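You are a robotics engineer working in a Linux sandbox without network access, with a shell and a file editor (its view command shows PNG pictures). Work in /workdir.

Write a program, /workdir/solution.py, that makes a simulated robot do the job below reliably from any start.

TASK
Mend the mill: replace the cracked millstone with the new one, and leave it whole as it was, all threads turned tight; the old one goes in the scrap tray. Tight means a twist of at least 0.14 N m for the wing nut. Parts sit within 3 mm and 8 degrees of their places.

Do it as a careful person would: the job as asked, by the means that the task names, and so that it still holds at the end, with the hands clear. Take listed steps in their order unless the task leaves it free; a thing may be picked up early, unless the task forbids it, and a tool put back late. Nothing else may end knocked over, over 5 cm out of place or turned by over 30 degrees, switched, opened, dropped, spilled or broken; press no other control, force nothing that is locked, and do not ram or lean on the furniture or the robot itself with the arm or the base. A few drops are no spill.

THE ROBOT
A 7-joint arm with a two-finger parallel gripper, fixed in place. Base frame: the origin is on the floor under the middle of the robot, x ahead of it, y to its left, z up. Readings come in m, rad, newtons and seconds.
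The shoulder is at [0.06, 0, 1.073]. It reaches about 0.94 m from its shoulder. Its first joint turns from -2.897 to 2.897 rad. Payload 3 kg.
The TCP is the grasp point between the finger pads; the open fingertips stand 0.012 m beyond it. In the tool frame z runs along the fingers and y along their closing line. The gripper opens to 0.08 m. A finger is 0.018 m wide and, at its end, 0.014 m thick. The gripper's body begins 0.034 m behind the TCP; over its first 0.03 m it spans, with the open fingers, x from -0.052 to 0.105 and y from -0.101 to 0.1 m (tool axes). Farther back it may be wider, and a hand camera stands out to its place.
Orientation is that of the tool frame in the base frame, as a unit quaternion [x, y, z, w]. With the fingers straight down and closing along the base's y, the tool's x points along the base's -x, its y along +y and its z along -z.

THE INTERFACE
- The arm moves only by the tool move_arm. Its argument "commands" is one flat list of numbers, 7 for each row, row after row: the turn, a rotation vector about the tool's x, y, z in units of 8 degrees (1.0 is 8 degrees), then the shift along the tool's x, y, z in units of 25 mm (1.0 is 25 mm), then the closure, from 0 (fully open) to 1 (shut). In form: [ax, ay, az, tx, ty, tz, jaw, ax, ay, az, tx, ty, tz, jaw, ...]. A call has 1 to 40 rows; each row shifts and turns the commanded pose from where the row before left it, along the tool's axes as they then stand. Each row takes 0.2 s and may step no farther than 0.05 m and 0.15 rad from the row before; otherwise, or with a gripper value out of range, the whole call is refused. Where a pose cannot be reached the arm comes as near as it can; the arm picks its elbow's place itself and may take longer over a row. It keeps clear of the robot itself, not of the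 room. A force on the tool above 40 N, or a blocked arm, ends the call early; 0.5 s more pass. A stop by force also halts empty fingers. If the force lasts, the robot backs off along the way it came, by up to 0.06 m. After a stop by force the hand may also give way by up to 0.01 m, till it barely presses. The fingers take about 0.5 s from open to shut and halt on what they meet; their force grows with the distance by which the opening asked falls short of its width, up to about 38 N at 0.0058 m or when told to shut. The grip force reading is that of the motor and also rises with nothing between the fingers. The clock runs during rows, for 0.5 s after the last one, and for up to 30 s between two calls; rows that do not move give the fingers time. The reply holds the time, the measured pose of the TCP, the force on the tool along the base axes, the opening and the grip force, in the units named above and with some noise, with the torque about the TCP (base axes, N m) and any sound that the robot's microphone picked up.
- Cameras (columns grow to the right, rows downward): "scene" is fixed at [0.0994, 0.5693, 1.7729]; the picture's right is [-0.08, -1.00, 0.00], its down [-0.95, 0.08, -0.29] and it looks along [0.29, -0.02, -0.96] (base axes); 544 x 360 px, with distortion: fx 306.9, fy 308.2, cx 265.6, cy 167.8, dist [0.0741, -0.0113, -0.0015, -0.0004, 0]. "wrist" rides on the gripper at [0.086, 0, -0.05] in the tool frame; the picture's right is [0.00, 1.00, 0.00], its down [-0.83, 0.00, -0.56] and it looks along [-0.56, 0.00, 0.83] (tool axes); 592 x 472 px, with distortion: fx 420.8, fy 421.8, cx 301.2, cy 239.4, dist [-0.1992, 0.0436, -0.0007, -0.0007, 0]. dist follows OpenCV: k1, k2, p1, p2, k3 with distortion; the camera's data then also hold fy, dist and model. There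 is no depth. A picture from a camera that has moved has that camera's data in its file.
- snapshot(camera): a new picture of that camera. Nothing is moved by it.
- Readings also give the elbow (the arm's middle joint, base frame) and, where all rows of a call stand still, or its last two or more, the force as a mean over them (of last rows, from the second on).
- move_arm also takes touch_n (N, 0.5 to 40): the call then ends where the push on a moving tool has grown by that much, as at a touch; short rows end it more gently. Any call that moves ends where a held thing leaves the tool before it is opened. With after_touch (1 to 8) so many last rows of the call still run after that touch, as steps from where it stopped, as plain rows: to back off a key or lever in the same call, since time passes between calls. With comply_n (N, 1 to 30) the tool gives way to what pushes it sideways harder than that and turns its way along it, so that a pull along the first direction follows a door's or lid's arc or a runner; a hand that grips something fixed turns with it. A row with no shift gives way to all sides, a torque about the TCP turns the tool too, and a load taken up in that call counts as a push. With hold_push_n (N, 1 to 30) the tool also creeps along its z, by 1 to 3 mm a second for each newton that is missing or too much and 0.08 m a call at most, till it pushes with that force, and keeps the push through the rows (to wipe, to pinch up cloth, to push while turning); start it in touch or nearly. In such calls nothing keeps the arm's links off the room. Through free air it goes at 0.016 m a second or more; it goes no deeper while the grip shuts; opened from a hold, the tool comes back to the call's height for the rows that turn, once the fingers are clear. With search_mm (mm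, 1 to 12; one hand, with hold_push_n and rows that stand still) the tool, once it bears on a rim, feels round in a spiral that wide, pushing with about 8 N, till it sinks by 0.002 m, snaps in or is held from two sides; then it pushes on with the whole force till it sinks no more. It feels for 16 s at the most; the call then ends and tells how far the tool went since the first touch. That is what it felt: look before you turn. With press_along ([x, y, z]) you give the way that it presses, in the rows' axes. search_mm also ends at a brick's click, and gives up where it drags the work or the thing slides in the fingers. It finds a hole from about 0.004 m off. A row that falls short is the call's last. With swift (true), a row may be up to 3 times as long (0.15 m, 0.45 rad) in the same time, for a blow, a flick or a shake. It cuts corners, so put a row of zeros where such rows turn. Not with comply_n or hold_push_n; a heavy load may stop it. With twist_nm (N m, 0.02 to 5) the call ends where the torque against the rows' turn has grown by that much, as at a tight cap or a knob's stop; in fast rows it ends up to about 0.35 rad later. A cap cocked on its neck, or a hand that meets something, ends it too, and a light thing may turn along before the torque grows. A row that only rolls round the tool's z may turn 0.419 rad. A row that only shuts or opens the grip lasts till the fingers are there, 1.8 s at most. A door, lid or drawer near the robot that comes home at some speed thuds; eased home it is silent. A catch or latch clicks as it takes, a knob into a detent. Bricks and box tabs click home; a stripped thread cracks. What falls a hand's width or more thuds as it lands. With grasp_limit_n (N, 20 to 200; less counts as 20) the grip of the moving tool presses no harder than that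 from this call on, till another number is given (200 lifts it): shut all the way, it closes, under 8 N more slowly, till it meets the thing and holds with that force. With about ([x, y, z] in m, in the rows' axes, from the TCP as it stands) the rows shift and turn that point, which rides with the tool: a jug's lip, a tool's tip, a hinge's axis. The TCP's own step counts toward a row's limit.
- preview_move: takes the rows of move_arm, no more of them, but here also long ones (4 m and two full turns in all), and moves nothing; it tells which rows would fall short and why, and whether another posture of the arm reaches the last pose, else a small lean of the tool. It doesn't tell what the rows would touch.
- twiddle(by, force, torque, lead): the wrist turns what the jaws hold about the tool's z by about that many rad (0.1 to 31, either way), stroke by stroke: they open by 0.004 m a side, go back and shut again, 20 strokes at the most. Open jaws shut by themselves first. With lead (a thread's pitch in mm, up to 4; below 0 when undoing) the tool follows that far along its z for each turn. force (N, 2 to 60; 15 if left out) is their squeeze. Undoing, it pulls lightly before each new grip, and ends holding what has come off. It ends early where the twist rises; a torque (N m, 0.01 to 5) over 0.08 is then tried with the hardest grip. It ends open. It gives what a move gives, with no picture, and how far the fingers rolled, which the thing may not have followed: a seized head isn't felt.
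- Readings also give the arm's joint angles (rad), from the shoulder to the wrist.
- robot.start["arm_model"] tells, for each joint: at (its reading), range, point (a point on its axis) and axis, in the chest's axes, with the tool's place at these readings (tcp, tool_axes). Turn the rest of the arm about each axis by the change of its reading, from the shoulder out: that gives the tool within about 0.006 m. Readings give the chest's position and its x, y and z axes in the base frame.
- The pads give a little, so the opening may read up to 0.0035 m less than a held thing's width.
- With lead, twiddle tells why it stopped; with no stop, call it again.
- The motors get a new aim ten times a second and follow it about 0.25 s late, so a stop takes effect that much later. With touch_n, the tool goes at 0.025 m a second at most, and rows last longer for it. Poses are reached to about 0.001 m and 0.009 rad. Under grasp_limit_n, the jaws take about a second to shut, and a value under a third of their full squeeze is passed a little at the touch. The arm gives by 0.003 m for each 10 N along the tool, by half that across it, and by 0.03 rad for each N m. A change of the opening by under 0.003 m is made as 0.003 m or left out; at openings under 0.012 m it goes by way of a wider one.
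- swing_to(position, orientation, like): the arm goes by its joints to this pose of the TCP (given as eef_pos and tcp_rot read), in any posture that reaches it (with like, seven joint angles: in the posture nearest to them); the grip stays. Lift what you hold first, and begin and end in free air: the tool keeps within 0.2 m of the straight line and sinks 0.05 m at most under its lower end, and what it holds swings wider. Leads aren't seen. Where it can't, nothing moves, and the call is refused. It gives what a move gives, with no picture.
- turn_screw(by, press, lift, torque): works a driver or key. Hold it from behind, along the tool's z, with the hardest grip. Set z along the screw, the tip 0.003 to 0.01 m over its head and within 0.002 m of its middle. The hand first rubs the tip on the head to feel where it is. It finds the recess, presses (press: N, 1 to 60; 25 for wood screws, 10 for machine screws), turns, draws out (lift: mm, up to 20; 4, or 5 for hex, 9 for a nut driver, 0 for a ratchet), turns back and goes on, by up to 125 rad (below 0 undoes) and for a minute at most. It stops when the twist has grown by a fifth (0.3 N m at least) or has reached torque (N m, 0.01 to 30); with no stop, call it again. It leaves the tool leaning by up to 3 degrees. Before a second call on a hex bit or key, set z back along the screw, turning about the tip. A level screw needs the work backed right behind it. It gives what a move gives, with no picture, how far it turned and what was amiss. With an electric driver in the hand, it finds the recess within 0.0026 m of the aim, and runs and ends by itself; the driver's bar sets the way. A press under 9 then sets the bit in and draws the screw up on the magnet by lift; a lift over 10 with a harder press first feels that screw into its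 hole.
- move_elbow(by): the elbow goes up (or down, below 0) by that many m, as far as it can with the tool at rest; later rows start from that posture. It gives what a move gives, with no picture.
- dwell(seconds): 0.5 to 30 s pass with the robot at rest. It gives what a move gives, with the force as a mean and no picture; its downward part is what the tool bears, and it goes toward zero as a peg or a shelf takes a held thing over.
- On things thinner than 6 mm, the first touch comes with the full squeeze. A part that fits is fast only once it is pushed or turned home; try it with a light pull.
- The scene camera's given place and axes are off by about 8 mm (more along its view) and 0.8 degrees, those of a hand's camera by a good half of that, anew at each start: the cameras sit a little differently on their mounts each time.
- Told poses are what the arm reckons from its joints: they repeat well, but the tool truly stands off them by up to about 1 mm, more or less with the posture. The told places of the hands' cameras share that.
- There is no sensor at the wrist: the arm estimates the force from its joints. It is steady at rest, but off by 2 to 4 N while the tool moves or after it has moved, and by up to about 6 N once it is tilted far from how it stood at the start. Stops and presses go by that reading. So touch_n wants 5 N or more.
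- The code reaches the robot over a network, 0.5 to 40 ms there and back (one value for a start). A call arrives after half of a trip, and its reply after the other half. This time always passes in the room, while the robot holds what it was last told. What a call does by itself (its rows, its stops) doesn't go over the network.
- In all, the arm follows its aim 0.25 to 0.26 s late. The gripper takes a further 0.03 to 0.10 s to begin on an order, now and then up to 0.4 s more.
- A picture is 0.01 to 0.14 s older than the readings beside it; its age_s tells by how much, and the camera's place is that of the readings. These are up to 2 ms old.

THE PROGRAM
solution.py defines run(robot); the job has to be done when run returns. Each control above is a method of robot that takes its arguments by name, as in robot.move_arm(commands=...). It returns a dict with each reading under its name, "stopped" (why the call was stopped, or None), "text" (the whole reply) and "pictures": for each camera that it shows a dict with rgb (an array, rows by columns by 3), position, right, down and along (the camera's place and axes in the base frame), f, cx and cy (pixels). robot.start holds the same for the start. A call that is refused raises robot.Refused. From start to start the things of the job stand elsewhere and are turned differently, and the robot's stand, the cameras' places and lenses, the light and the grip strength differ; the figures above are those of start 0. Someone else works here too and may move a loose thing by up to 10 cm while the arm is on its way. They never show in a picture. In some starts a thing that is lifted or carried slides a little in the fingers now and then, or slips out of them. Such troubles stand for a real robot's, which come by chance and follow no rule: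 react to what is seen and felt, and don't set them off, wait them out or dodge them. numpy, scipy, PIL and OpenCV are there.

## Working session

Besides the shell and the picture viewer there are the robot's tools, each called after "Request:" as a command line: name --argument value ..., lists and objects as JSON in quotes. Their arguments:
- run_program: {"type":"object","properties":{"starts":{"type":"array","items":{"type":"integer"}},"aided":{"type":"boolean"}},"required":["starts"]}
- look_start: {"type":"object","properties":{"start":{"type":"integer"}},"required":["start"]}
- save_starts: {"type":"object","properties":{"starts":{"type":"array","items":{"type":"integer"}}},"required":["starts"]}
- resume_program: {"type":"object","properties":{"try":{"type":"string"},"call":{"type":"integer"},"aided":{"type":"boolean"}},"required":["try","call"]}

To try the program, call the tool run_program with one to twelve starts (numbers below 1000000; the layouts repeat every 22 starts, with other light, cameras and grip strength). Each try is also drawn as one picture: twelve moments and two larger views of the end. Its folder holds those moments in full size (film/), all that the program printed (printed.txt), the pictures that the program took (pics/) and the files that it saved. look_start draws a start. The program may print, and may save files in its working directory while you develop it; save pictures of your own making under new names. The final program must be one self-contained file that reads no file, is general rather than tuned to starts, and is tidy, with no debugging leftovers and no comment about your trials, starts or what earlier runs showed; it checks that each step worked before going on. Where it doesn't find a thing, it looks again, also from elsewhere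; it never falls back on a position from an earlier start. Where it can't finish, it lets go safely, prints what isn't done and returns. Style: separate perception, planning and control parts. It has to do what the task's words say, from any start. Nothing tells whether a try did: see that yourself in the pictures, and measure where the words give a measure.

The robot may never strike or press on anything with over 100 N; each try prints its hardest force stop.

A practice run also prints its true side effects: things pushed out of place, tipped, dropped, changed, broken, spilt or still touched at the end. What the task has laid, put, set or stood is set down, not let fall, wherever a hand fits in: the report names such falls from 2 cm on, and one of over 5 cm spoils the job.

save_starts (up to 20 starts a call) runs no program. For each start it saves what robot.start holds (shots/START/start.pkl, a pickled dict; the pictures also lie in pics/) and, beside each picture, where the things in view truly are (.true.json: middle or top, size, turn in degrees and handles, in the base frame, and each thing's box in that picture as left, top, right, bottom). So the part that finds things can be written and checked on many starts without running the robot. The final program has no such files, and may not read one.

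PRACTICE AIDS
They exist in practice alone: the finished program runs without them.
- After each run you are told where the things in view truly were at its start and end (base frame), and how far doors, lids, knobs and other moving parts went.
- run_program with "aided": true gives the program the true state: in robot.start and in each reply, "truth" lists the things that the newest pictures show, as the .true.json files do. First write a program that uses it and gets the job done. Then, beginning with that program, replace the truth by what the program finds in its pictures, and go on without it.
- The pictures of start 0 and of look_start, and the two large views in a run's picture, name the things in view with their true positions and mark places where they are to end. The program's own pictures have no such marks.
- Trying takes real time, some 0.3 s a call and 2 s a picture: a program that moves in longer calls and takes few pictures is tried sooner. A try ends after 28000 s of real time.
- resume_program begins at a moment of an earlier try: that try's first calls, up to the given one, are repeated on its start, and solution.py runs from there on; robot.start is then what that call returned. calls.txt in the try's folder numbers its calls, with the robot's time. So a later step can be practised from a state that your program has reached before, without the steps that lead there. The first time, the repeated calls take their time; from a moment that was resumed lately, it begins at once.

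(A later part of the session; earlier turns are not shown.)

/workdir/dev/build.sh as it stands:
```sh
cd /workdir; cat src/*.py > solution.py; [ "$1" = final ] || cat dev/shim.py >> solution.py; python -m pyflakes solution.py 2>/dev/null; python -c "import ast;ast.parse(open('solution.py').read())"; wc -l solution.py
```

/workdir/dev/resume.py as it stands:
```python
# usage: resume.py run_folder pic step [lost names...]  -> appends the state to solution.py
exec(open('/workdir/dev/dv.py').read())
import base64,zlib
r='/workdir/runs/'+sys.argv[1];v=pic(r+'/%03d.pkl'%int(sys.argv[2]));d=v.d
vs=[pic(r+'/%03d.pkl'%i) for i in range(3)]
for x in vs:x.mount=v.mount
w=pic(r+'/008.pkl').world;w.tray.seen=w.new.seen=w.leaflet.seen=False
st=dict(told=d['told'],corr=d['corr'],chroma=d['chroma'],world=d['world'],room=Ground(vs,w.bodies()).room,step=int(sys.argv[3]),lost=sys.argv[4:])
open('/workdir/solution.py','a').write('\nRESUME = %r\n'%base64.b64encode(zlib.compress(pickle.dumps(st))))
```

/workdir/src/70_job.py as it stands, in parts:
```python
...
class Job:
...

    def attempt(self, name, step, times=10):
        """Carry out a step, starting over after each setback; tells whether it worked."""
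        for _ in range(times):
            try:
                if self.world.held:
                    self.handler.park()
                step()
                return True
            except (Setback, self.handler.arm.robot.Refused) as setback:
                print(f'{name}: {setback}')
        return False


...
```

```bash
cd /workdir; grep -n -E '#####|=====|SEE wing|force' runs/037_start8/log.txt | cut -c1-210 | head -90
```

```text
1:===== take off the wing nut
5:      SEE wing nut q0.45 [763.5 -109.8 884.6] yaw[39.7] tilt[0.0] ERR [-103.5 -85.8 145.8] yaw [-75.3] truetilt 75  REJECTED
6:      SEE wing nut q0.89 [857.0 -30.4 746.7] yaw[-65.6] tilt[73.1] ERR [-0.2 -0.0 -0.8] yaw [-0.6] truetilt 75  
12:      SEE wing nut q0.82 [857.1 -30.1 746.4] yaw[113.6] tilt[73.9] ERR [0.0 0.2 -1.2] yaw [-1.4] truetilt 75  
13:===== clear the mill
14:===== take off the crank
42:===== clear the mill
43:===== take off the runner
66:c50 t335.7 move_21{'touch_n': 10} p[497.9 -222.5 756.7] g56.4 F[-2, -1, -1] Mz-0.05 q3 -0.05 q7 -0.46 stopped in row 21: the force on the tool changed by as much as was asked; the commanded pose now lies on 
72:===== clear the mill
73:===== put the cracked stone in the scrap tray
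101:===== clear the mill
102:===== fit the new stone
125:c95 t415.5 move_31{'touch_n': 10} p[765.4 -109.7 843.2] g57.7 F[1, 0, 0] Mz-0.08 q3 -0.05 q7 -1.09 stopped in row 29: the force on the tool changed by as much as was asked; the commanded pose now lies on th
131:c100 t423.1 move_15{'touch_n': 10} p[765.6 -109.5 843.1] g57.7 F[-4, -2, -1] Mz0.02 q3 -0.04 q7 -1.00 stopped in row 15: the force on the tool changed by as much as was asked; the commanded pose now lies on
144:===== fit the runner
173:===== fit the crank
206:===== screw on the wing nut
207:##### screw on the wing nut: the hand cannot get at the wing nut
214:      SEE wing nut q0.75 [872.6 -20.6 764.3] yaw[51.2] tilt[180.0] ERR [5.6 3.4 1.1] yaw [-63.8] truetilt 75  
220:      SEE wing nut q0.79 [857.3 -30.4 747.5] yaw[-66.1] tilt[74.3] ERR [0.3 -0.1 -0.2] yaw [-1.1] truetilt 75  
221:##### screw on the wing nut: the hand cannot get at the wing nut
225:      SEE wing nut q0.75 [852.5 -26.7 748.9] yaw[113.2] tilt[89.1] ERR [-3.3 2.1 -1.9] yaw [-1.8] truetilt 75  
231:      SEE wing nut q0.79 [856.9 -30.1 746.5] yaw[-66.0] tilt[74.2] ERR [-0.1 0.1 -1.2] yaw [-1.0] truetilt 75  
232:##### screw on the wing nut: the hand cannot get at the wing nut
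236:      SEE wing nut q0.84 [856.4 -30.4 747.0] yaw[-65.2] tilt[76.3] ERR [-0.5 -0.2 -1.1] yaw [-0.2] truetilt 75  
246:      SEE wing nut q0.79 [855.7 -30.7 747.7] yaw[-64.7] tilt[84.3] ERR [-0.6 -1.0 -2.1] yaw [0.3] truetilt 75  
253:      SEE wing nut q0.58 [856.4 -31.1 747.7] yaw[-63.0] tilt[84.2] ERR [-0.0 -1.1 -2.0] yaw [2.0] truetilt 75  
255:c195 t666.1 move_20{'touch_n': 10} p[867.9 -22.2 766.0] g57.7 F[0, -2, 0] Mz-0.06 q3 0.01 q7 0.14 stopped in row 20: the force on the tool changed by as much as was asked; the commanded pose now lies on the
257:      SEE wing nut q0.61 [857.3 -30.4 747.6] yaw[-64.0] tilt[84.2] ERR [0.9 -0.6 -2.2] yaw [1.0] truetilt 76  
260:##### screw on the wing nut: something keeps the fingers off the wing nut
266:      SEE wing nut q0.77 [853.6 -27.8 748.7] yaw[122.0] tilt[87.3] ERR [-3.0 2.5 -1.7] yaw [7.0] truetilt 76  
272:      SEE wing nut q0.81 [857.0 -30.4 747.8] yaw[113.7] tilt[74.2] ERR [-0.1 -0.1 0.1] yaw [-1.3] truetilt 76  
273:##### screw on the wing nut: the hand cannot get at the wing nut
277:      SEE wing nut q0.85 [854.3 -28.3 748.8] yaw[119.9] tilt[87.9] ERR [-2.0 1.6 -1.7] yaw [4.9] truetilt 76  
283:      SEE wing nut q0.81 [856.5 -30.9 747.2] yaw[-64.3] tilt[77.1] ERR [-0.5 -0.4 -1.1] yaw [0.7] truetilt 76  
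290:      SEE wing nut q0.85 [857.5 -30.7 747.3] yaw[-64.7] tilt[76.9] ERR [0.5 -0.3 -0.9] yaw [0.3] truetilt 76  
294:      SEE wing nut q0.83 [857.0 -30.6 747.3] yaw[-64.5] tilt[76.7] ERR [0.0 -0.2 -0.9] yaw [0.5] truetilt 76  
299:##### screw on the wing nut: the fingers missed the wing nut
304:      SEE wing nut q0.76 [856.8 -32.5 749.0] yaw[123.8] tilt[89.3] ERR [-2.1 -0.7 0.1] yaw [0.8] truetilt 87  
313:      SEE wing nut q0.00 [856.8 -32.5 749.0] yaw[123.8] tilt[89.3] ERR [-2.1 -0.7 0.1] yaw [0.8] truetilt 87  REJECTED
317:      SEE wing nut q0.86 [858.2 -32.4 749.3] yaw[125.0] tilt[89.8] ERR [-0.8 -0.5 0.4] yaw [2.0] truetilt 87  
325:      SEE wing nut q0.87 [858.6 -31.7 746.4] yaw[123.1] tilt[86.8] ERR [-0.3 0.1 -1.9] yaw [0.1] truetilt 87  
332:      SEE wing nut q0.85 [859.2 -32.1 746.5] yaw[123.3] tilt[86.9] ERR [0.2 -0.3 -1.8] yaw [0.3] truetilt 87  
336:      SEE wing nut q0.87 [859.8 -32.3 747.4] yaw[123.0] tilt[87.0] ERR [0.9 -0.5 -1.0] yaw [-0.0] truetilt 87  
341:##### screw on the wing nut: the fingers missed the wing nut
346:      SEE wing nut q0.83 [858.9 -34.4 749.0] yaw[136.1] tilt[88.7] ERR [-0.7 -0.6 0.3] yaw [1.1] truetilt 87  
354:      SEE wing nut q0.79 [859.5 -34.0 749.1] yaw[136.1] tilt[88.3] ERR [-0.1 -0.1 0.5] yaw [1.1] truetilt 87  
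361:      SEE wing nut q0.75 [858.5 -33.8 749.0] yaw[135.1] tilt[88.4] ERR [-1.0 -0.1 0.3] yaw [0.1] truetilt 87  
365:      SEE wing nut q0.85 [857.5 -33.6 748.2] yaw[136.2] tilt[88.5] ERR [-2.2 0.3 -0.5] yaw [1.2] truetilt 89  
370:      SEE wing nut q0.63 [858.0 -31.9 729.9] yaw[135.3] tilt[88.4] ERR [4.5 -2.1 -18.7] yaw [-48.7] truetilt 100 slip [0.8 1.3 18.6] [-0.1 0.4 0.9] 
375:      SEE wing nut q0.42 [628.7 -300.2 844.8] yaw[111.6] tilt[88.9] ERR [0.9 -5.5 -3.0] yaw [-47.4] truetilt 100 slip [1.5 -1.9 2.9] [13.1 -19.8 -0.3] REJECTED
384:      SEE wing nut q0.87 [640.3 -295.7 753.6] yaw[177.3] tilt[120.0] ERR [-0.2 -0.1 -0.5] yaw [-0.7] truetilt 120  
392:      SEE wing nut q0.83 [640.0 -295.1 752.8] yaw[177.0] tilt[120.0] ERR [-0.5 0.5 -1.3] yaw [-1.0] truetilt 120  
398:      SEE wing nut q0.75 [640.2 -295.6 752.9] yaw[177.5] tilt[120.1] ERR [-0.4 -0.0 -1.3] yaw [-0.5] truetilt 120  
402:      SEE wing nut q0.76 [640.2 -295.6 752.5] yaw[177.6] tilt[120.2] ERR [-0.3 -0.1 -1.6] yaw [-0.4] truetilt 120  
407:      SEE wing nut q0.80 [640.1 -295.7 752.7] yaw[178.1] tilt[120.1] ERR [-0.6 -0.2 -1.4] yaw [0.1] truetilt 120 slip [0.0 0.0 0.3] [0.0 0.0 -0.7] 
412:      SEE wing nut q0.79 [605.0 -270.1 828.8] yaw[178.3] tilt[90.1] ERR [-0.7 0.1 -1.2] yaw [-0.7] truetilt 90 slip [0.2 0.1 0.2] [0.4 -0.1 -0.3] 
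422:      SEE wing nut q0.83 [602.4 -270.8 748.9] yaw[-178.4] tilt[89.4] ERR [-0.9 0.3 0.1] yaw [2.6] truetilt 90  
429:      SEE wing nut q0.81 [601.5 -270.9 749.2] yaw[176.9] tilt[91.9] ERR [-0.9 0.3 -0.2] yaw [-2.1] truetilt 90  
436:      SEE wing nut q0.67 [601.6 -271.1 749.2] yaw[179.6] tilt[91.7] ERR [-1.3 0.1 -0.2] yaw [0.6] truetilt 90  
440:      SEE wing nut q0.55 [602.9 -271.0 749.1] yaw[-178.4] tilt[91.6] ERR [-0.5 0.2 -0.2] yaw [2.6] truetilt 90  
445:      SEE wing nut q0.68 [601.2 -270.2 740.4] yaw[179.7] tilt[89.2] ERR [-1.7 1.0 -8.4] yaw [1.7] truetilt 90 slip [-6.5 1.7 5.5] [-6.2 -2.5 -3.4] 
451:      SEE wing nut q0.66 [606.6 -269.4 823.1] yaw[173.9] tilt[11.7] ERR [-0.3 -0.9 -1.0] yaw [11.9] truetilt 14 slip [0.6 1.2 0.5] [3.6 -2.9 5.0] 
457:      SEE wing nut q0.86 [607.5 -272.8 739.2] yaw[161.8] tilt[0.1] ERR [-0.5 0.1 -0.6] yaw [-0.2] truetilt 0  
465:      SEE wing nut q0.93 [607.8 -273.1 739.4] yaw[161.9] tilt[0.1] ERR [-0.2 -0.1 -0.4] yaw [-0.1] truetilt 0  
469:      SEE wing nut q0.91 [607.8 -273.3 738.9] yaw[161.9] tilt[0.3] ERR [-0.2 -0.3 -0.9] yaw [-0.1] truetilt 0  
479:      SEE wing nut q0.77 [765.2 -109.8 913.9] yaw[-42.9] tilt[0.2] ERR [-0.8 0.2 -0.9] yaw [0.1] truetilt 0 slip [-0.9 -0.1 0.2] [-0.0 -0.2 -8.0] 
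483:c383 t1080.5 move_15{'touch_n': 10} p[765.3 -109.2 899.3] g17.0 F[2, 1, -1] Mz-0.04 q3 -0.01 q7 -2.27 stopped in row 15: the force on the tool changed by as much as was asked; the commanded pose now lies on
485:      SEE wing nut q0.85 [765.0 -108.8 882.8] yaw[-49.6] tilt[0.4] ERR [0.1 0.1 -1.0] yaw [0.4] truetilt 0 slip [-0.6 -0.0 0.5] [0.0 -0.9 -8.9] 
698:      SEE wing nut q0.84 [765.1 -108.4 876.2] yaw[152.8] tilt[0.1] ERR [0.0 0.7 -0.6] yaw [0.8] truetilt 0  
699:===== turn the crank to where it stood
721:===== turn the wing nut tight
728:      SEE wing nut q0.87 [765.3 -108.9 876.1] yaw[153.5] tilt[0.1] ERR [0.3 0.0 -0.7] yaw [-0.5] truetilt 0  
732:      SEE wing nut q0.86 [765.5 -108.9 876.1] yaw[153.4] tilt[0.1] ERR [0.4 0.1 -0.7] yaw [-0.6] truetilt 0  
802:      SEE wing nut q0.90 [765.1 -108.6 874.6] yaw[-51.0] tilt[0.1] ERR [0.1 0.4 -1.2] yaw [0.0] truetilt 0  
803:===== draw the hand back
807:##### The mill is mended.
```

```bash
cd /workdir && sed -i 's/def attempt(self, name, step, times=10)/def attempt(self, name, step, times=16)/' src/70_job.py && grep -n 'pic 0[01]' runs/036_start1/log.txt | sed -n '8,13p'; bash dev/build.sh; python dev/resume.py 036_start1 10 1 'wing nut'
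```

```text
23:c21 pic 007
32:c27 pic 008
36:c30 pic 009
166:c157 pic 010
171:c161 pic 011
179:c167 pic 012
1818 solution.py
```

Request:
resume_program --try "036_start1" --call 154 --aided true

```text
start 1: the program ran to its end; ended at 861 s after 526 calls; force stops 0; side effects: none; picture: runs/038_start1/film.png
truly, at the start (base frame, m): seed mill foot middle [0.588, 0.545, 0.815], turned -70.0 degrees; new millstone middle [0.417, 0.471, 0.75], turned 19.0 degrees; runner stone middle [0.588, 0.545, 0.856], turned -70.0 degrees; mill crank middle [0.603, 0.506, 0.887], turned -70.0 degrees; wing nut middle [0.588, 0.545, 0.888], turned -70.0 degrees; cracked millstone middle [0.588, 0.545, 0.832], turned -70.0 degrees; scrap tray top [0.785, 0.375, 0.744], turned -45.0 degrees
truly, at the end (base frame, m): seed mill foot middle [0.588, 0.546, 0.815], turned -70.0 degrees; new millstone middle [0.588, 0.547, 0.832], turned 170.0 degrees; runner stone middle [0.588, 0.547, 0.856], turned -69.0 degrees; mill crank middle [0.601, 0.507, 0.887], turned -73.0 degrees; wing nut middle [0.588, 0.546, 0.888], turned -177.0 degrees; cracked millstone middle [0.785, 0.376, 0.754], turned 67.0 degrees; scrap tray top [0.785, 0.375, 0.744], turned -45.0 degrees
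The mill is mended.
```

```bash
cd /workdir && bash dev/build.sh && tail -3 solution.py
```

```text
1818 solution.py
        _run(spy)
    except Exception:
        L(traceback.format_exc()); raise
```

Request:
run_program --starts '[48,59,46,49,50,51]' --aided true

```text
start 48: the program ran to its end; ended at 929 s after 710 calls; force stops 0; side effects: none; picture: runs/039_start48/film.png
truly, at the start (base frame, m): seed mill foot middle [0.454, 0.696, 0.815], turned -26.0 degrees; new millstone middle [0.52, 0.505, 0.75], turned -23.0 degrees; runner stone middle [0.454, 0.696, 0.856], turned -26.0 degrees; mill crank middle [0.491, 0.678, 0.887], turned -26.0 degrees; wing nut middle [0.454, 0.696, 0.888], turned -26.0 degrees; cracked millstone middle [0.454, 0.696, 0.832], turned -26.0 degrees; scrap tray top [0.749, 0.34, 0.744], turned -45.0 degrees
truly, at the end (base frame, m): seed mill foot middle [0.454, 0.696, 0.815], turned -26.0 degrees; new millstone middle [0.454, 0.696, 0.832], turned -27.0 degrees; runner stone middle [0.453, 0.696, 0.856], turned -26.0 degrees; mill crank middle [0.491, 0.678, 0.887], turned -27.0 degrees; wing nut middle [0.454, 0.696, 0.888], turned -162.0 degrees; cracked millstone middle [0.751, 0.341, 0.754], turned 83.0 degrees; scrap tray top [0.75, 0.34, 0.744], turned -45.0 degrees
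screw on the wing nut: the wing nut slipped out of the fingers
The mill is mended.

start 59: the program ran to its end; ended at 914 s after 712 calls; force stops 0; side effects: none; picture: runs/039_start59/film.png
truly, at the start (base frame, m): seed mill foot middle [0.614, 0.547, 0.815], turned -31.0 degrees; new millstone middle [0.415, 0.669, 0.75], turned -178.0 degrees; runner stone middle [0.614, 0.547, 0.856], turned -31.0 degrees; mill crank middle [0.65, 0.526, 0.887], turned -31.0 degrees; wing nut middle [0.614, 0.547, 0.888], turned -31.0 degrees; cracked millstone middle [0.614, 0.547, 0.832], turned -31.0 degrees; scrap tray top [0.785, 0.375, 0.744], turned -45.0 degrees
truly, at the end (base frame, m): seed mill foot middle [0.614, 0.548, 0.815], turned -31.0 degrees; new millstone middle [0.615, 0.548, 0.832], turned -91.0 degrees; runner stone middle [0.614, 0.549, 0.856], turned -31.0 degrees; mill crank middle [0.649, 0.526, 0.887], turned -33.0 degrees; wing nut middle [0.614, 0.548, 0.888], turned 1.0 degrees; cracked millstone middle [0.786, 0.375, 0.754], turned 77.0 degrees; scrap tray top [0.785, 0.375, 0.744], turned -45.0 degrees
fit the new stone: the new stone did not go down the spindle
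The mill is mended.

start 46: the program ran to its end; ended at 830 s after 686 calls; force stops 0; side effects: none; picture: runs/039_start46/film.png
truly, at the start (base frame, m): seed mill foot middle [0.691, -0.046, 0.815], turned -23.0 degrees; new millstone middle [0.6, 0.108, 0.75], turned 90.0 degrees; runner stone middle [0.691, -0.046, 0.856], turned -23.0 degrees; mill crank middle [0.73, -0.062, 0.887], turned -23.0 degrees; wing nut middle [0.691, -0.046, 0.888], turned -23.0 degrees; cracked millstone middle [0.691, -0.046, 0.832], turned -23.0 degrees; scrap tray top [0.67, -0.34, 0.744], turned -90.0 degrees
truly, at the end (base frame, m): seed mill foot middle [0.691, -0.046, 0.815], turned -23.0 degrees; new millstone middle [0.691, -0.045, 0.832], turned 97.0 degrees; runner stone middle [0.69, -0.045, 0.856], turned -82.0 degrees; mill crank middle [0.729, -0.062, 0.887], turned -24.0 degrees; wing nut middle [0.691, -0.046, 0.888], turned 136.0 degrees; cracked millstone middle [0.673, -0.341, 0.754], turned -31.0 degrees; scrap tray top [0.67, -0.34, 0.744], turned -90.0 degrees
take off the wing nut: the wing nut slipped out of the fingers
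take off the runner: the runner slipped out of the fingers
The mill is mended.

start 49: the program ran to its end; ended at 880 s after 689 calls; force stops 1, the hardest at 40 N; side effects: none; picture: runs/039_start49/film.png
truly, at the start (base frame, m): seed mill foot middle [0.741, 0.37, 0.815], turned -78.0 degrees; new millstone middle [0.555, 0.643, 0.75], turned 118.0 degrees; runner stone middle [0.741, 0.37, 0.856], turned -78.0 degrees; mill crank middle [0.75, 0.329, 0.887], turned -78.0 degrees; wing nut middle [0.741, 0.37, 0.888], turned -78.0 degrees; cracked millstone middle [0.741, 0.37, 0.832], turned -78.0 degrees; scrap tray top [0.67, 0.16, 0.744], turned -90.0 degrees; scrap tray middle [0.67, 0.16, 0.752], turned -90.0 degrees
truly, at the end (base frame, m): seed mill foot middle [0.742, 0.37, 0.815], turned -78.0 degrees; new millstone middle [0.742, 0.37, 0.832], turned 102.0 degrees; runner stone middle [0.741, 0.371, 0.856], turned -137.0 degrees; mill crank middle [0.749, 0.329, 0.887], turned -80.0 degrees; wing nut middle [0.742, 0.37, 0.888], turned -12.0 degrees; cracked millstone middle [0.67, 0.162, 0.754], turned 117.0 degrees; scrap tray top [0.67, 0.16, 0.744], turned -90.0 degrees
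take off the runner: the runner slipped out of the fingers
The mill is mended.

start 50: the program ran to its end; ended at 622 s after 289 calls; force stops 0; side effects: none; picture: runs/039_start50/film.png
truly, at the start (base frame, m): seed mill foot middle [0.765, 0.05, 0.815], turned -89.0 degrees; new millstone middle [0.564, 0.172, 0.75], turned -165.0 degrees; runner stone middle [0.765, 0.05, 0.856], turned -89.0 degrees; mill crank middle [0.766, 0.008, 0.887], turned -89.0 degrees; wing nut middle [0.765, 0.05, 0.888], turned -89.0 degrees; cracked millstone middle [0.765, 0.05, 0.832], turned -89.0 degrees; scrap tray top [0.67, -0.19, 0.744], turned -90.0 degrees
truly, at the end (base frame, m): seed mill foot middle [0.765, 0.05, 0.815], turned -89.0 degrees; new millstone middle [0.564, 0.172, 0.75], turned -165.0 degrees; runner stone middle [0.765, 0.05, 0.856], turned -88.0 degrees; mill crank middle [0.618, 0.033, 0.764], turned -142.0 degrees; wing nut middle [0.679, 0.282, 0.752], turned -39.0 degrees; cracked millstone middle [0.765, 0.05, 0.832], turned -89.0 degrees; scrap tray top [0.67, -0.19, 0.744], turned -90.0 degrees
take off the crank: the crank slipped out of the fingers
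take off the runner: the hand cannot get at the runner
take off the runner: the hand cannot get at the runner
take off the runner: the hand cannot get at the runner
take off the runner: the hand cannot get at the runner
take off the runner: the hand cannot get at the runner
take off the runner: the hand cannot get at the runner
take off the runner: the hand cannot get at the runner
take off the runner: the hand cannot get at the runner
take off the runner: the hand cannot get at the runner
take off the runner: the hand cannot get at the runner
take off the runner: the hand cannot get at the runner
take off the runner: the hand cannot get at the runner
take off the runner: the hand cannot get at the runner
take off the runner: the hand cannot get at the runner
take off the runner: the hand cannot get at the runner
take off the runner: the hand cannot get at the runner
Not done: take off the runner; put the cracked stone in the scrap tray; fit the new stone; fit the runner; fit the crank; screw on the wing nut; turn the crank to where it stood; turn the wing nut tight; draw the hand back

start 51: the program ran to its end; ended at 1027 s after 817 calls; force stops 0; side effects: none; picture: runs/039_start51/film.png
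truly, at the start (base frame, m): seed mill foot middle [0.659, -0.001, 0.815], turned -128.0 degrees; new millstone middle [0.853, 0.245, 0.75], turned 55.0 degrees; runner stone middle [0.659, -0.001, 0.856], turned -128.0 degrees; mill crank middle [0.634, -0.034, 0.887], turned -128.0 degrees; wing nut middle [0.659, -0.001, 0.888], turned -128.0 degrees; cracked millstone middle [0.659, -0.001, 0.832], turned -128.0 degrees; scrap tray top [0.77, -0.24, 0.744], turned -90.0 degrees
truly, at the end (base frame, m): seed mill foot middle [0.66, 0.0, 0.815], turned -128.0 degrees; new millstone middle [0.661, 0.0, 0.832], turned -68.0 degrees; runner stone middle [0.661, 0.0, 0.856], turned -128.0 degrees; mill crank middle [0.633, -0.031, 0.887], turned -132.0 degrees; wing nut middle [0.66, 0.0, 0.888], turned 139.0 degrees; cracked millstone middle [0.773, -0.238, 0.754], turned 41.0 degrees; scrap tray top [0.77, -0.24, 0.744], turned -90.0 degrees
fit the new stone: the new stone did not go down the spindle
fit the new stone: the new stone did not go down the spindle
The mill is mended.
```

```bash
cd /workdir; sed -n '/===== take off the crank/,$p' runs/039_start50/log.txt | cut -c1-200 | head -75
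```

```text
===== take off the crank
c155 t224.7 move_11 p[677.3 280.2 1069.4] g59.8 F[0, 0, 1] Mz0.03 q3 0.07 q7 -2.41  
c156 t226.5 swing p[765.7 1.7 1070.1] g59.8 F[-1, 0, 3] Mz0.05 [-0.05, 0.52, 0.01, 1.35, 0.17, 1.29, -1.67]  
c157 t228.2 move_6 p[765.6 2.1 929.3] g59.8 F[0, -1, 3] Mz0.14 q3 0.03 q7 -1.71  
c158 t229.1 move_1 p[765.1 2.3 930.5] g47.9 F[0, 0, 3] Mz0.00 q3 0.03 q7 -1.71  
c159 pic 012
      SEE crank q0.90 [764.4 50.8 865.1] yaw[-87.1] tilt[9.9] ERR [-0.7 -0.1 -1.3] yaw [-0.1] truetilt 12  
c160 t230.8 move_1 p[767.3 2.2 930.2] g47.9 F[1, 0, 3] Mz0.07 q3 0.02 q7 -1.72  
c161 t234.3 move_15{'touch_n': 10} p[767.3 2.8 871.1] g47.9 F[0, 0, 4] Mz-0.01 q3 0.03 q7 -1.73  
c162 pic 013
      SEE crank q0.89 [764.8 51.7 868.1] yaw[-87.1] tilt[12.9] ERR [-0.4 -0.0 -0.7] yaw [-0.1] truetilt 12  
c163 t236.5 move_1{'touch_n': 10} p[767.3 3.5 871.5] g47.9 F[-1, 0, 4] Mz0.20 q3 0.06 q7 -1.76  
c164 t237.3 move_1{'touch_n': 10} p[767.2 3.1 871.4] g47.9 F[-1, 1, 4] Mz0.20 q3 0.06 q7 -1.76  
c165 t238.4 move_1 p[767.1 3.1 871.4] g12.9 F[-2, 0, 4] Mz0.21 q3 0.06 q7 -1.76  
c166 pic 014
      SEE crank q0.83 [764.2 51.6 868.0] yaw[-87.1] tilt[12.6] ERR [0.1 -0.0 -0.6] yaw [-0.1] truetilt 12 slip [0.2 0.3 0.5] [-0.6 0.1 -0.0] 
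c167 t241.9 move_12{'touch_n': 10} p[766.6 3.4 913.8] g12.9 F[-2, -1, 0] Mz0.12 q3 -0.05 q7 -1.61  
c168 t243.7 move_4 p[766.0 3.8 991.2] g12.9 F[0, -1, 1] Mz0.04 q3 -0.04 q7 -1.61  
c169 t245.1 swing p[670.7 -8.4 1004.1] g12.9 F[1, -1, 2] Mz0.17 [-0.18, 0.26, 0.17, 1.92, -0.0, 0.97, -1.09]  
c170 t246.6 swing p[555.2 -14.6 989.7] g12.9 F[1, 0, 1] Mz-0.03 [-0.33, -0.04, 0.31, 2.33, -0.01, 0.88, -0.58]  
c171 t248.5 move_7 p[555.3 -14.8 834.2] g12.9 F[-1, -1, 2] Mz-0.02 q3 0.35 q7 -0.40  
c172 pic 015
      SEE crank q0.84 [592.8 9.1 823.2] yaw[-147.8] tilt[4.2] ERR [0.1 0.8 -0.7] yaw [0.2] truetilt 3 slip [2.5 0.3 -2.3] [1.8 -3.7 0.1] 
c173 t249.8 move_1 p[555.1 -14.9 837.4] g12.9 F[0, -1, 1] Mz0.01 q3 0.35 q7 -0.40  
c174 t254.6 move_21{'touch_n': 10} p[555.5 -15.1 755.6] g12.9 F[0, -1, 3] Mz0.03 q3 0.23 q7 -0.30  
c175 t255.5 move_1 p[555.4 -15.1 755.6] g47.9 F[-1, -1, 4] Mz0.06 q3 0.23 q7 -0.29  
c176 t256.9 move_4 p[554.4 -15.8 836.3] g47.9 F[0, 0, 1] Mz-0.09 q3 0.34 q7 -0.40  
c177 pic 016
      SEE crank q0.88 [593.8 4.1 739.6] yaw[-144.7] tilt[0.1] ERR [-0.0 0.1 -0.4] yaw [-0.7] truetilt 0  
c178 t259.8 move_7 p[553.6 -16.1 990.6] g47.9 F[-1, 0, 1] Mz0.02 q3 0.40 q7 -0.58  
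c179 t261.3 swing p[556.5 -22.4 989.7] g47.9 F[0, 0, 2] Mz0.12 [-0.05, 0.05, 0.05, 2.2, -0.16, 1.09, -0.53]  
c180 t263.2 move_7 p[556.5 -22.4 835.6] g47.9 F[1, 1, 2] Mz0.04 q3 -0.01 q7 -0.47  
c181 t263.9 move_1 p[556.3 -22.6 835.6] g47.9 F[1, 0, 1] Mz0.03 q3 -0.01 q7 -0.47  
c182 pic 017
      SEE crank q0.90 [593.6 4.0 739.7] yaw[-144.5] tilt[0.1] ERR [-0.2 -0.0 -0.3] yaw [-0.5] truetilt 0  
c183 t265.3 move_1 p[556.4 -22.6 835.6] g47.9 F[0, 0, 1] Mz0.03 q3 -0.01 q7 -0.47  
c184 t269.8 move_20{'touch_n': 10} p[555.3 -22.7 755.2] g47.9 F[1, 0, 3] Mz-0.12 q3 -0.03 q7 -0.43  
c185 pic 018
      SEE crank q0.97 [593.7 4.1 740.0] yaw[-144.3] tilt[0.0] ERR [0.0 -0.1 0.0] yaw [-0.3] truetilt 0  
c186 t270.9 move_1{'touch_n': 10} p[555.3 -22.8 755.3] g47.9 F[1, 0, 3] Mz-0.12 q3 -0.03 q7 -0.43  
c187 t271.6 move_1{'touch_n': 10} p[556.9 -22.9 755.2] g47.9 F[1, 0, 3] Mz0.03 q3 -0.03 q7 -0.43  
c188 t272.7 move_1 p[556.8 -23.1 755.2] g13.3 F[1, 0, 2] Mz-0.03 q3 -0.02 q7 -0.45  
c189 pic 019
      SEE crank q1.00 [594.0 4.6 739.9] yaw[-144.3] tilt[0.2] ERR [-0.7 0.4 -0.1] yaw [0.7] truetilt 0 slip [-0.2 0.6 0.1] [0.2 0.4 0.2] 
c190 t276.5 move_11 p[557.3 -24.1 989.7] g13.3 F[0, 0, 1] Mz0.06 q3 0.01 q7 -0.55  
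c191 t277.2 swing p[557.8 -15.6 989.9] g13.3 F[0, 0, 2] Mz0.03 [-0.01, 0.05, 0.02, 2.2, -0.15, 1.09, -0.56]  
c192 t279.2 move_7 p[557.5 -15.6 835.7] g13.3 F[0, -1, 1] Mz0.17 q3 0.01 q7 -0.49  
c193 pic 020
      SEE crank q0.97 [593.7 13.0 819.8] yaw[-142.4] tilt[0.5] ERR [0.0 0.8 0.1] yaw [0.6] truetilt 0 slip [-0.2 0.4 0.7] [-0.0 0.8 0.2] 
c194 t280.4 move_1 p[557.4 -16.0 836.2] g13.3 F[0, -1, 1] Mz0.19 q3 0.01 q7 -0.49  
c195 t285.2 move_21{'touch_n': 10} p[557.7 -15.6 755.2] g13.3 F[-1, -2, 8] Mz-0.10 q3 -0.01 q7 -0.45  
c196 t286.5 move_1 p[557.6 -15.6 755.2] g48.3 F[0, -1, 3] Mz0.03 q3 -0.01 q7 -0.45  
c197 t287.9 move_4 p[557.7 -15.1 835.0] g48.3 F[1, 0, 2] Mz-0.13 q3 0.01 q7 -0.49  
c198 pic 021
      SEE crank q0.91 [594.1 12.2 739.6] yaw[-142.7] tilt[0.1] ERR [-0.9 0.1 -0.4] yaw [-0.7] truetilt 0  
c199 t291.0 move_8 p[557.9 -14.8 990.9] g48.3 F[0, -1, 0] Mz-0.04 q3 0.03 q7 -0.56  
c200 t291.8 swing p[557.9 -15.7 990.3] g48.3 F[0, 0, 1] Mz0.03 [-0.01, 0.05, 0.03, 2.19, -0.16, 1.09, -0.55]  
c201 t293.8 move_7 p[557.8 -16.2 835.3] g48.3 F[0, -2, 3] Mz-0.05 q3 0.01 q7 -0.47  
c202 t294.5 move_1 p[557.7 -16.1 835.6] g48.3 F[0, -2, 2] Mz-0.04 q3 0.01 q7 -0.47  
c203 pic 022
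      SEE crank q0.90 [594.0 12.1 740.0] yaw[-142.7] tilt[0.1] ERR [-1.0 -0.0 0.0] yaw [-0.7] truetilt 0  
c204 t295.6 move_1 p[557.7 -16.1 835.6] g48.3 F[0, -1, 2] Mz-0.05 q3 0.01 q7 -0.47  
c205 t300.1 move_20{'touch_n': 10} p[557.0 -16.1 756.0] g48.3 F[-1, 1, 1] Mz0.10 q3 -0.01 q7 -0.43  
c206 pic 023
      SEE crank q1.00 [594.3 12.4 740.1] yaw[-142.7] tilt[0.1] ERR [-0.7 0.3 0.2] yaw [-0.7] truetilt 0  
c207 t301.3 move_1{'touch_n': 10} p[557.0 -16.3 755.8] g48.3 F[-1, 1, 1] Mz0.10 q3 -0.01 q7 -0.43  
c208 t302.0 move_1{'touch_n': 10} p[557.9 -15.1 755.7] g48.3 F[-1, 0, 1] Mz0.09 q3 -0.01 q7 -0.43  
c209 t303.0 move_1 p[557.9 -15.1 755.6] g13.3 F[-1, 0, 1] Mz0.09 q3 -0.01 q7 -0.43  
c210 pic 024
      SEE crank q1.00 [594.3 12.5 740.2] yaw[-142.7] tilt[0.1] ERR [0.3 0.3 0.3] yaw [-0.7] truetilt 0 slip [0.4 -0.1 -0.0] [-0.0 -0.1 -0.1] 
c211 t306.7 move_11 p[558.4 -15.0 989.5] g13.3 F[-1, 1, 0] Mz-0.01 q3 0.03 q7 -0.55  
c212 t307.4 swing p[557.3 -15.7 990.5] g13.3 F[0, 1, 1] Mz0.06 [-0.02, 0.05, 0.03, 2.2, -0.16, 1.09, -0.56]  
c213 t309.4 move_7 p[557.5 -15.9 834.9] g13.6 F[0, -1, 2] Mz0.08 q3 0.01 q7 -0.48  
c214 pic 025
      SEE crank q0.86 [594.0 12.4 809.4] yaw[-141.8] tilt[1.9] ERR [-0.2 0.3 13.0] yaw [0.2] truetilt 2 slip [-2.5 -0.3 9.7] [0.1 -2.1 0.1] 
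```

```bash
cd /workdir && grep -n -B22 -A14 'passed its limit' runs/039_start49/log.txt | cut -c1-220
```

```text
364-c316 t487.9 move_6{'touch_n': 10} p[742.4 368.7 909.1] g57.4 F[0, -2, -2] Mz-0.07 q3 0.03 q7 1.24  
365-c317 t488.6 move_1{'touch_n': 10} p[742.2 368.9 909.3] g57.4 F[-1, -2, -2] Mz-0.22 q3 0.03 q7 1.24  
366-c318 t495.1 move_26{'touch_n': 10} p[742.2 369.6 856.6] g57.4 F[-3, -1, 3] Mz-0.20 q3 0.04 q7 1.20  
367-c319 pic 038
368-      SEE runner q0.67 [742.1 370.5 840.8] yaw[-77.6] tilt[0.9] ERR [0.1 0.2 -1.2] yaw [0.4] truetilt 0 slip [0.8 0.0 0.5] [-0.5 1.1 0.4] 
369-c320 t496.5 move_1 p[742.4 369.5 855.6] g80.1 F[-3, -1, 1] Mz-0.26 q3 0.04 q7 1.20  
370-c321 t497.8 move_3 p[742.7 370.2 929.4] g80.1 F[-2, 0, 2] Mz-0.18 q3 0.04 q7 1.27  
371-c322 pic 039
372-      SEE runner q0.88 [742.5 369.9 841.1] yaw[-77.7] tilt[0.0] ERR [0.5 -0.1 -0.9] yaw [0.3] truetilt 0  
373-===== fit the crank
374-c323 t499.8 move_4 p[728.6 363.1 989.5] g80.1 F[-1, -1, 1] Mz-0.19 q3 0.04 q7 1.31  
375-c324 t501.9 swing p[547.8 271.8 990.1] g80.1 F[-1, 0, 0] Mz0.15 [0.53, 0.12, -0.02, 2.14, -0.0, 0.88, 1.19]  
376-c325 t503.8 move_7 p[548.4 272.0 834.2] g80.1 F[0, -1, 1] Mz0.18 q3 -0.02 q7 1.19  
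377-c326 t504.8 move_1 p[548.1 271.8 833.8] g36.3 F[0, -1, 1] Mz0.17 q3 -0.02 q7 1.19  
378-c327 pic 040
379-      SEE crank q0.84 [511.3 301.4 739.5] yaw[-39.2] tilt[0.3] ERR [1.3 0.2 -0.3] yaw [-0.2] truetilt 0  
380-c328 t506.1 move_1 p[548.1 271.8 833.9] g36.3 F[-1, -1, 1] Mz0.17 q3 -0.02 q7 1.19  
381-c329 t510.6 move_20{'touch_n': 10} p[548.7 271.7 754.1] g36.3 F[-1, 0, 1] Mz0.22 q3 -0.01 q7 1.19  
382-c330 pic 041
383-      SEE crank q0.83 [511.4 301.3 738.6] yaw[-39.2] tilt[0.2] ERR [1.4 0.1 -1.2] yaw [-0.2] truetilt 0  
384-c331 t512.0 move_1{'touch_n': 10} p[548.4 271.6 753.0] g36.3 F[0, 0, 1] Mz0.19 q3 -0.01 q7 1.19  
385-c332 t512.8 move_1{'touch_n': 10} p[548.4 271.6 753.1] g36.3 F[0, 0, 1] Mz0.19 q3 -0.01 q7 1.19  
386:c333 t513.6 move_1 p[548.4 271.8 752.7] g16.1 F[-1, 0, 2] Mz0.16 q3 -0.01 q7 1.19 stopped in row 1: the force on the tool passed its limit at 40 N (the readings are from after the stop); the commanded pose is now the
387-c334 t516.6 move_11 p[547.9 270.9 990.7] g13.2 F[0, 0, -1] Mz0.00 q3 -0.02 q7 1.19  
388-c335 t518.9 swing p[673.0 285.8 995.3] g13.2 F[0, 0, 0] Mz0.10 [0.6, 0.47, -0.2, 1.62, 0.15, 1.08, 1.43]  
389-c336 t520.5 swing p[748.6 321.3 990.0] g13.2 F[-2, 0, 0] Mz0.17 [0.67, 0.82, -0.38, 1.09, 0.29, 1.28, 1.66]  
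390-c337 t521.6 move_3 p[752.8 322.3 930.5] g13.2 F[-2, 1, 0] Mz-0.05 q3 -0.36 q7 1.65  
391-c338 pic 042
392-      SEE crank q0.86 [742.5 368.9 916.7] yaw[-77.2] tilt[0.5] ERR [0.7 -0.8 -1.6] yaw [0.8] truetilt 0 slip [0.7 0.1 -0.6] [-0.2 0.3 -0.2] 
393-      SEE mill q0.97 [742.8 369.1 739.2] yaw[-77.4] tilt[0.0] ERR [0.8 -0.9 -0.8] yaw [0.6] truetilt 0  
394-      SEE runner q0.80 [742.7 369.2 841.4] yaw[-77.6] tilt[0.1] ERR [0.7 -0.8 -0.6] yaw [0.4] truetilt 0  
395-c339 t524.5 move_6{'touch_n': 10} p[752.1 322.2 906.0] g13.2 F[-1, -1, 0] Mz0.17 q3 -0.36 q7 1.66  
396-c340 t525.3 move_1{'touch_n': 10} p[751.9 324.8 907.6] g13.2 F[-2, 0, 0] Mz0.14 q3 -0.36 q7 1.67  
397-c341 t529.8 move_20{'touch_n': 10} p[752.8 324.1 881.9] g13.2 F[-1, -4, 6] Mz0.11 q3 -0.35 q7 1.66  
398-c342 pic 043
399-      SEE crank q0.81 [742.4 370.7 868.9] yaw[-77.1] tilt[1.7] ERR [0.7 -0.4 -1.3] yaw [0.9] truetilt 1 slip [0.7 -0.3 -1.4] [-0.3 1.5 -0.7] 
400-c343 t531.5 move_2{'touch_n': 10} p[752.3 324.2 882.1] g13.2 F[0, -4, 1] Mz0.02 q3 -0.35 q7 1.66  
```

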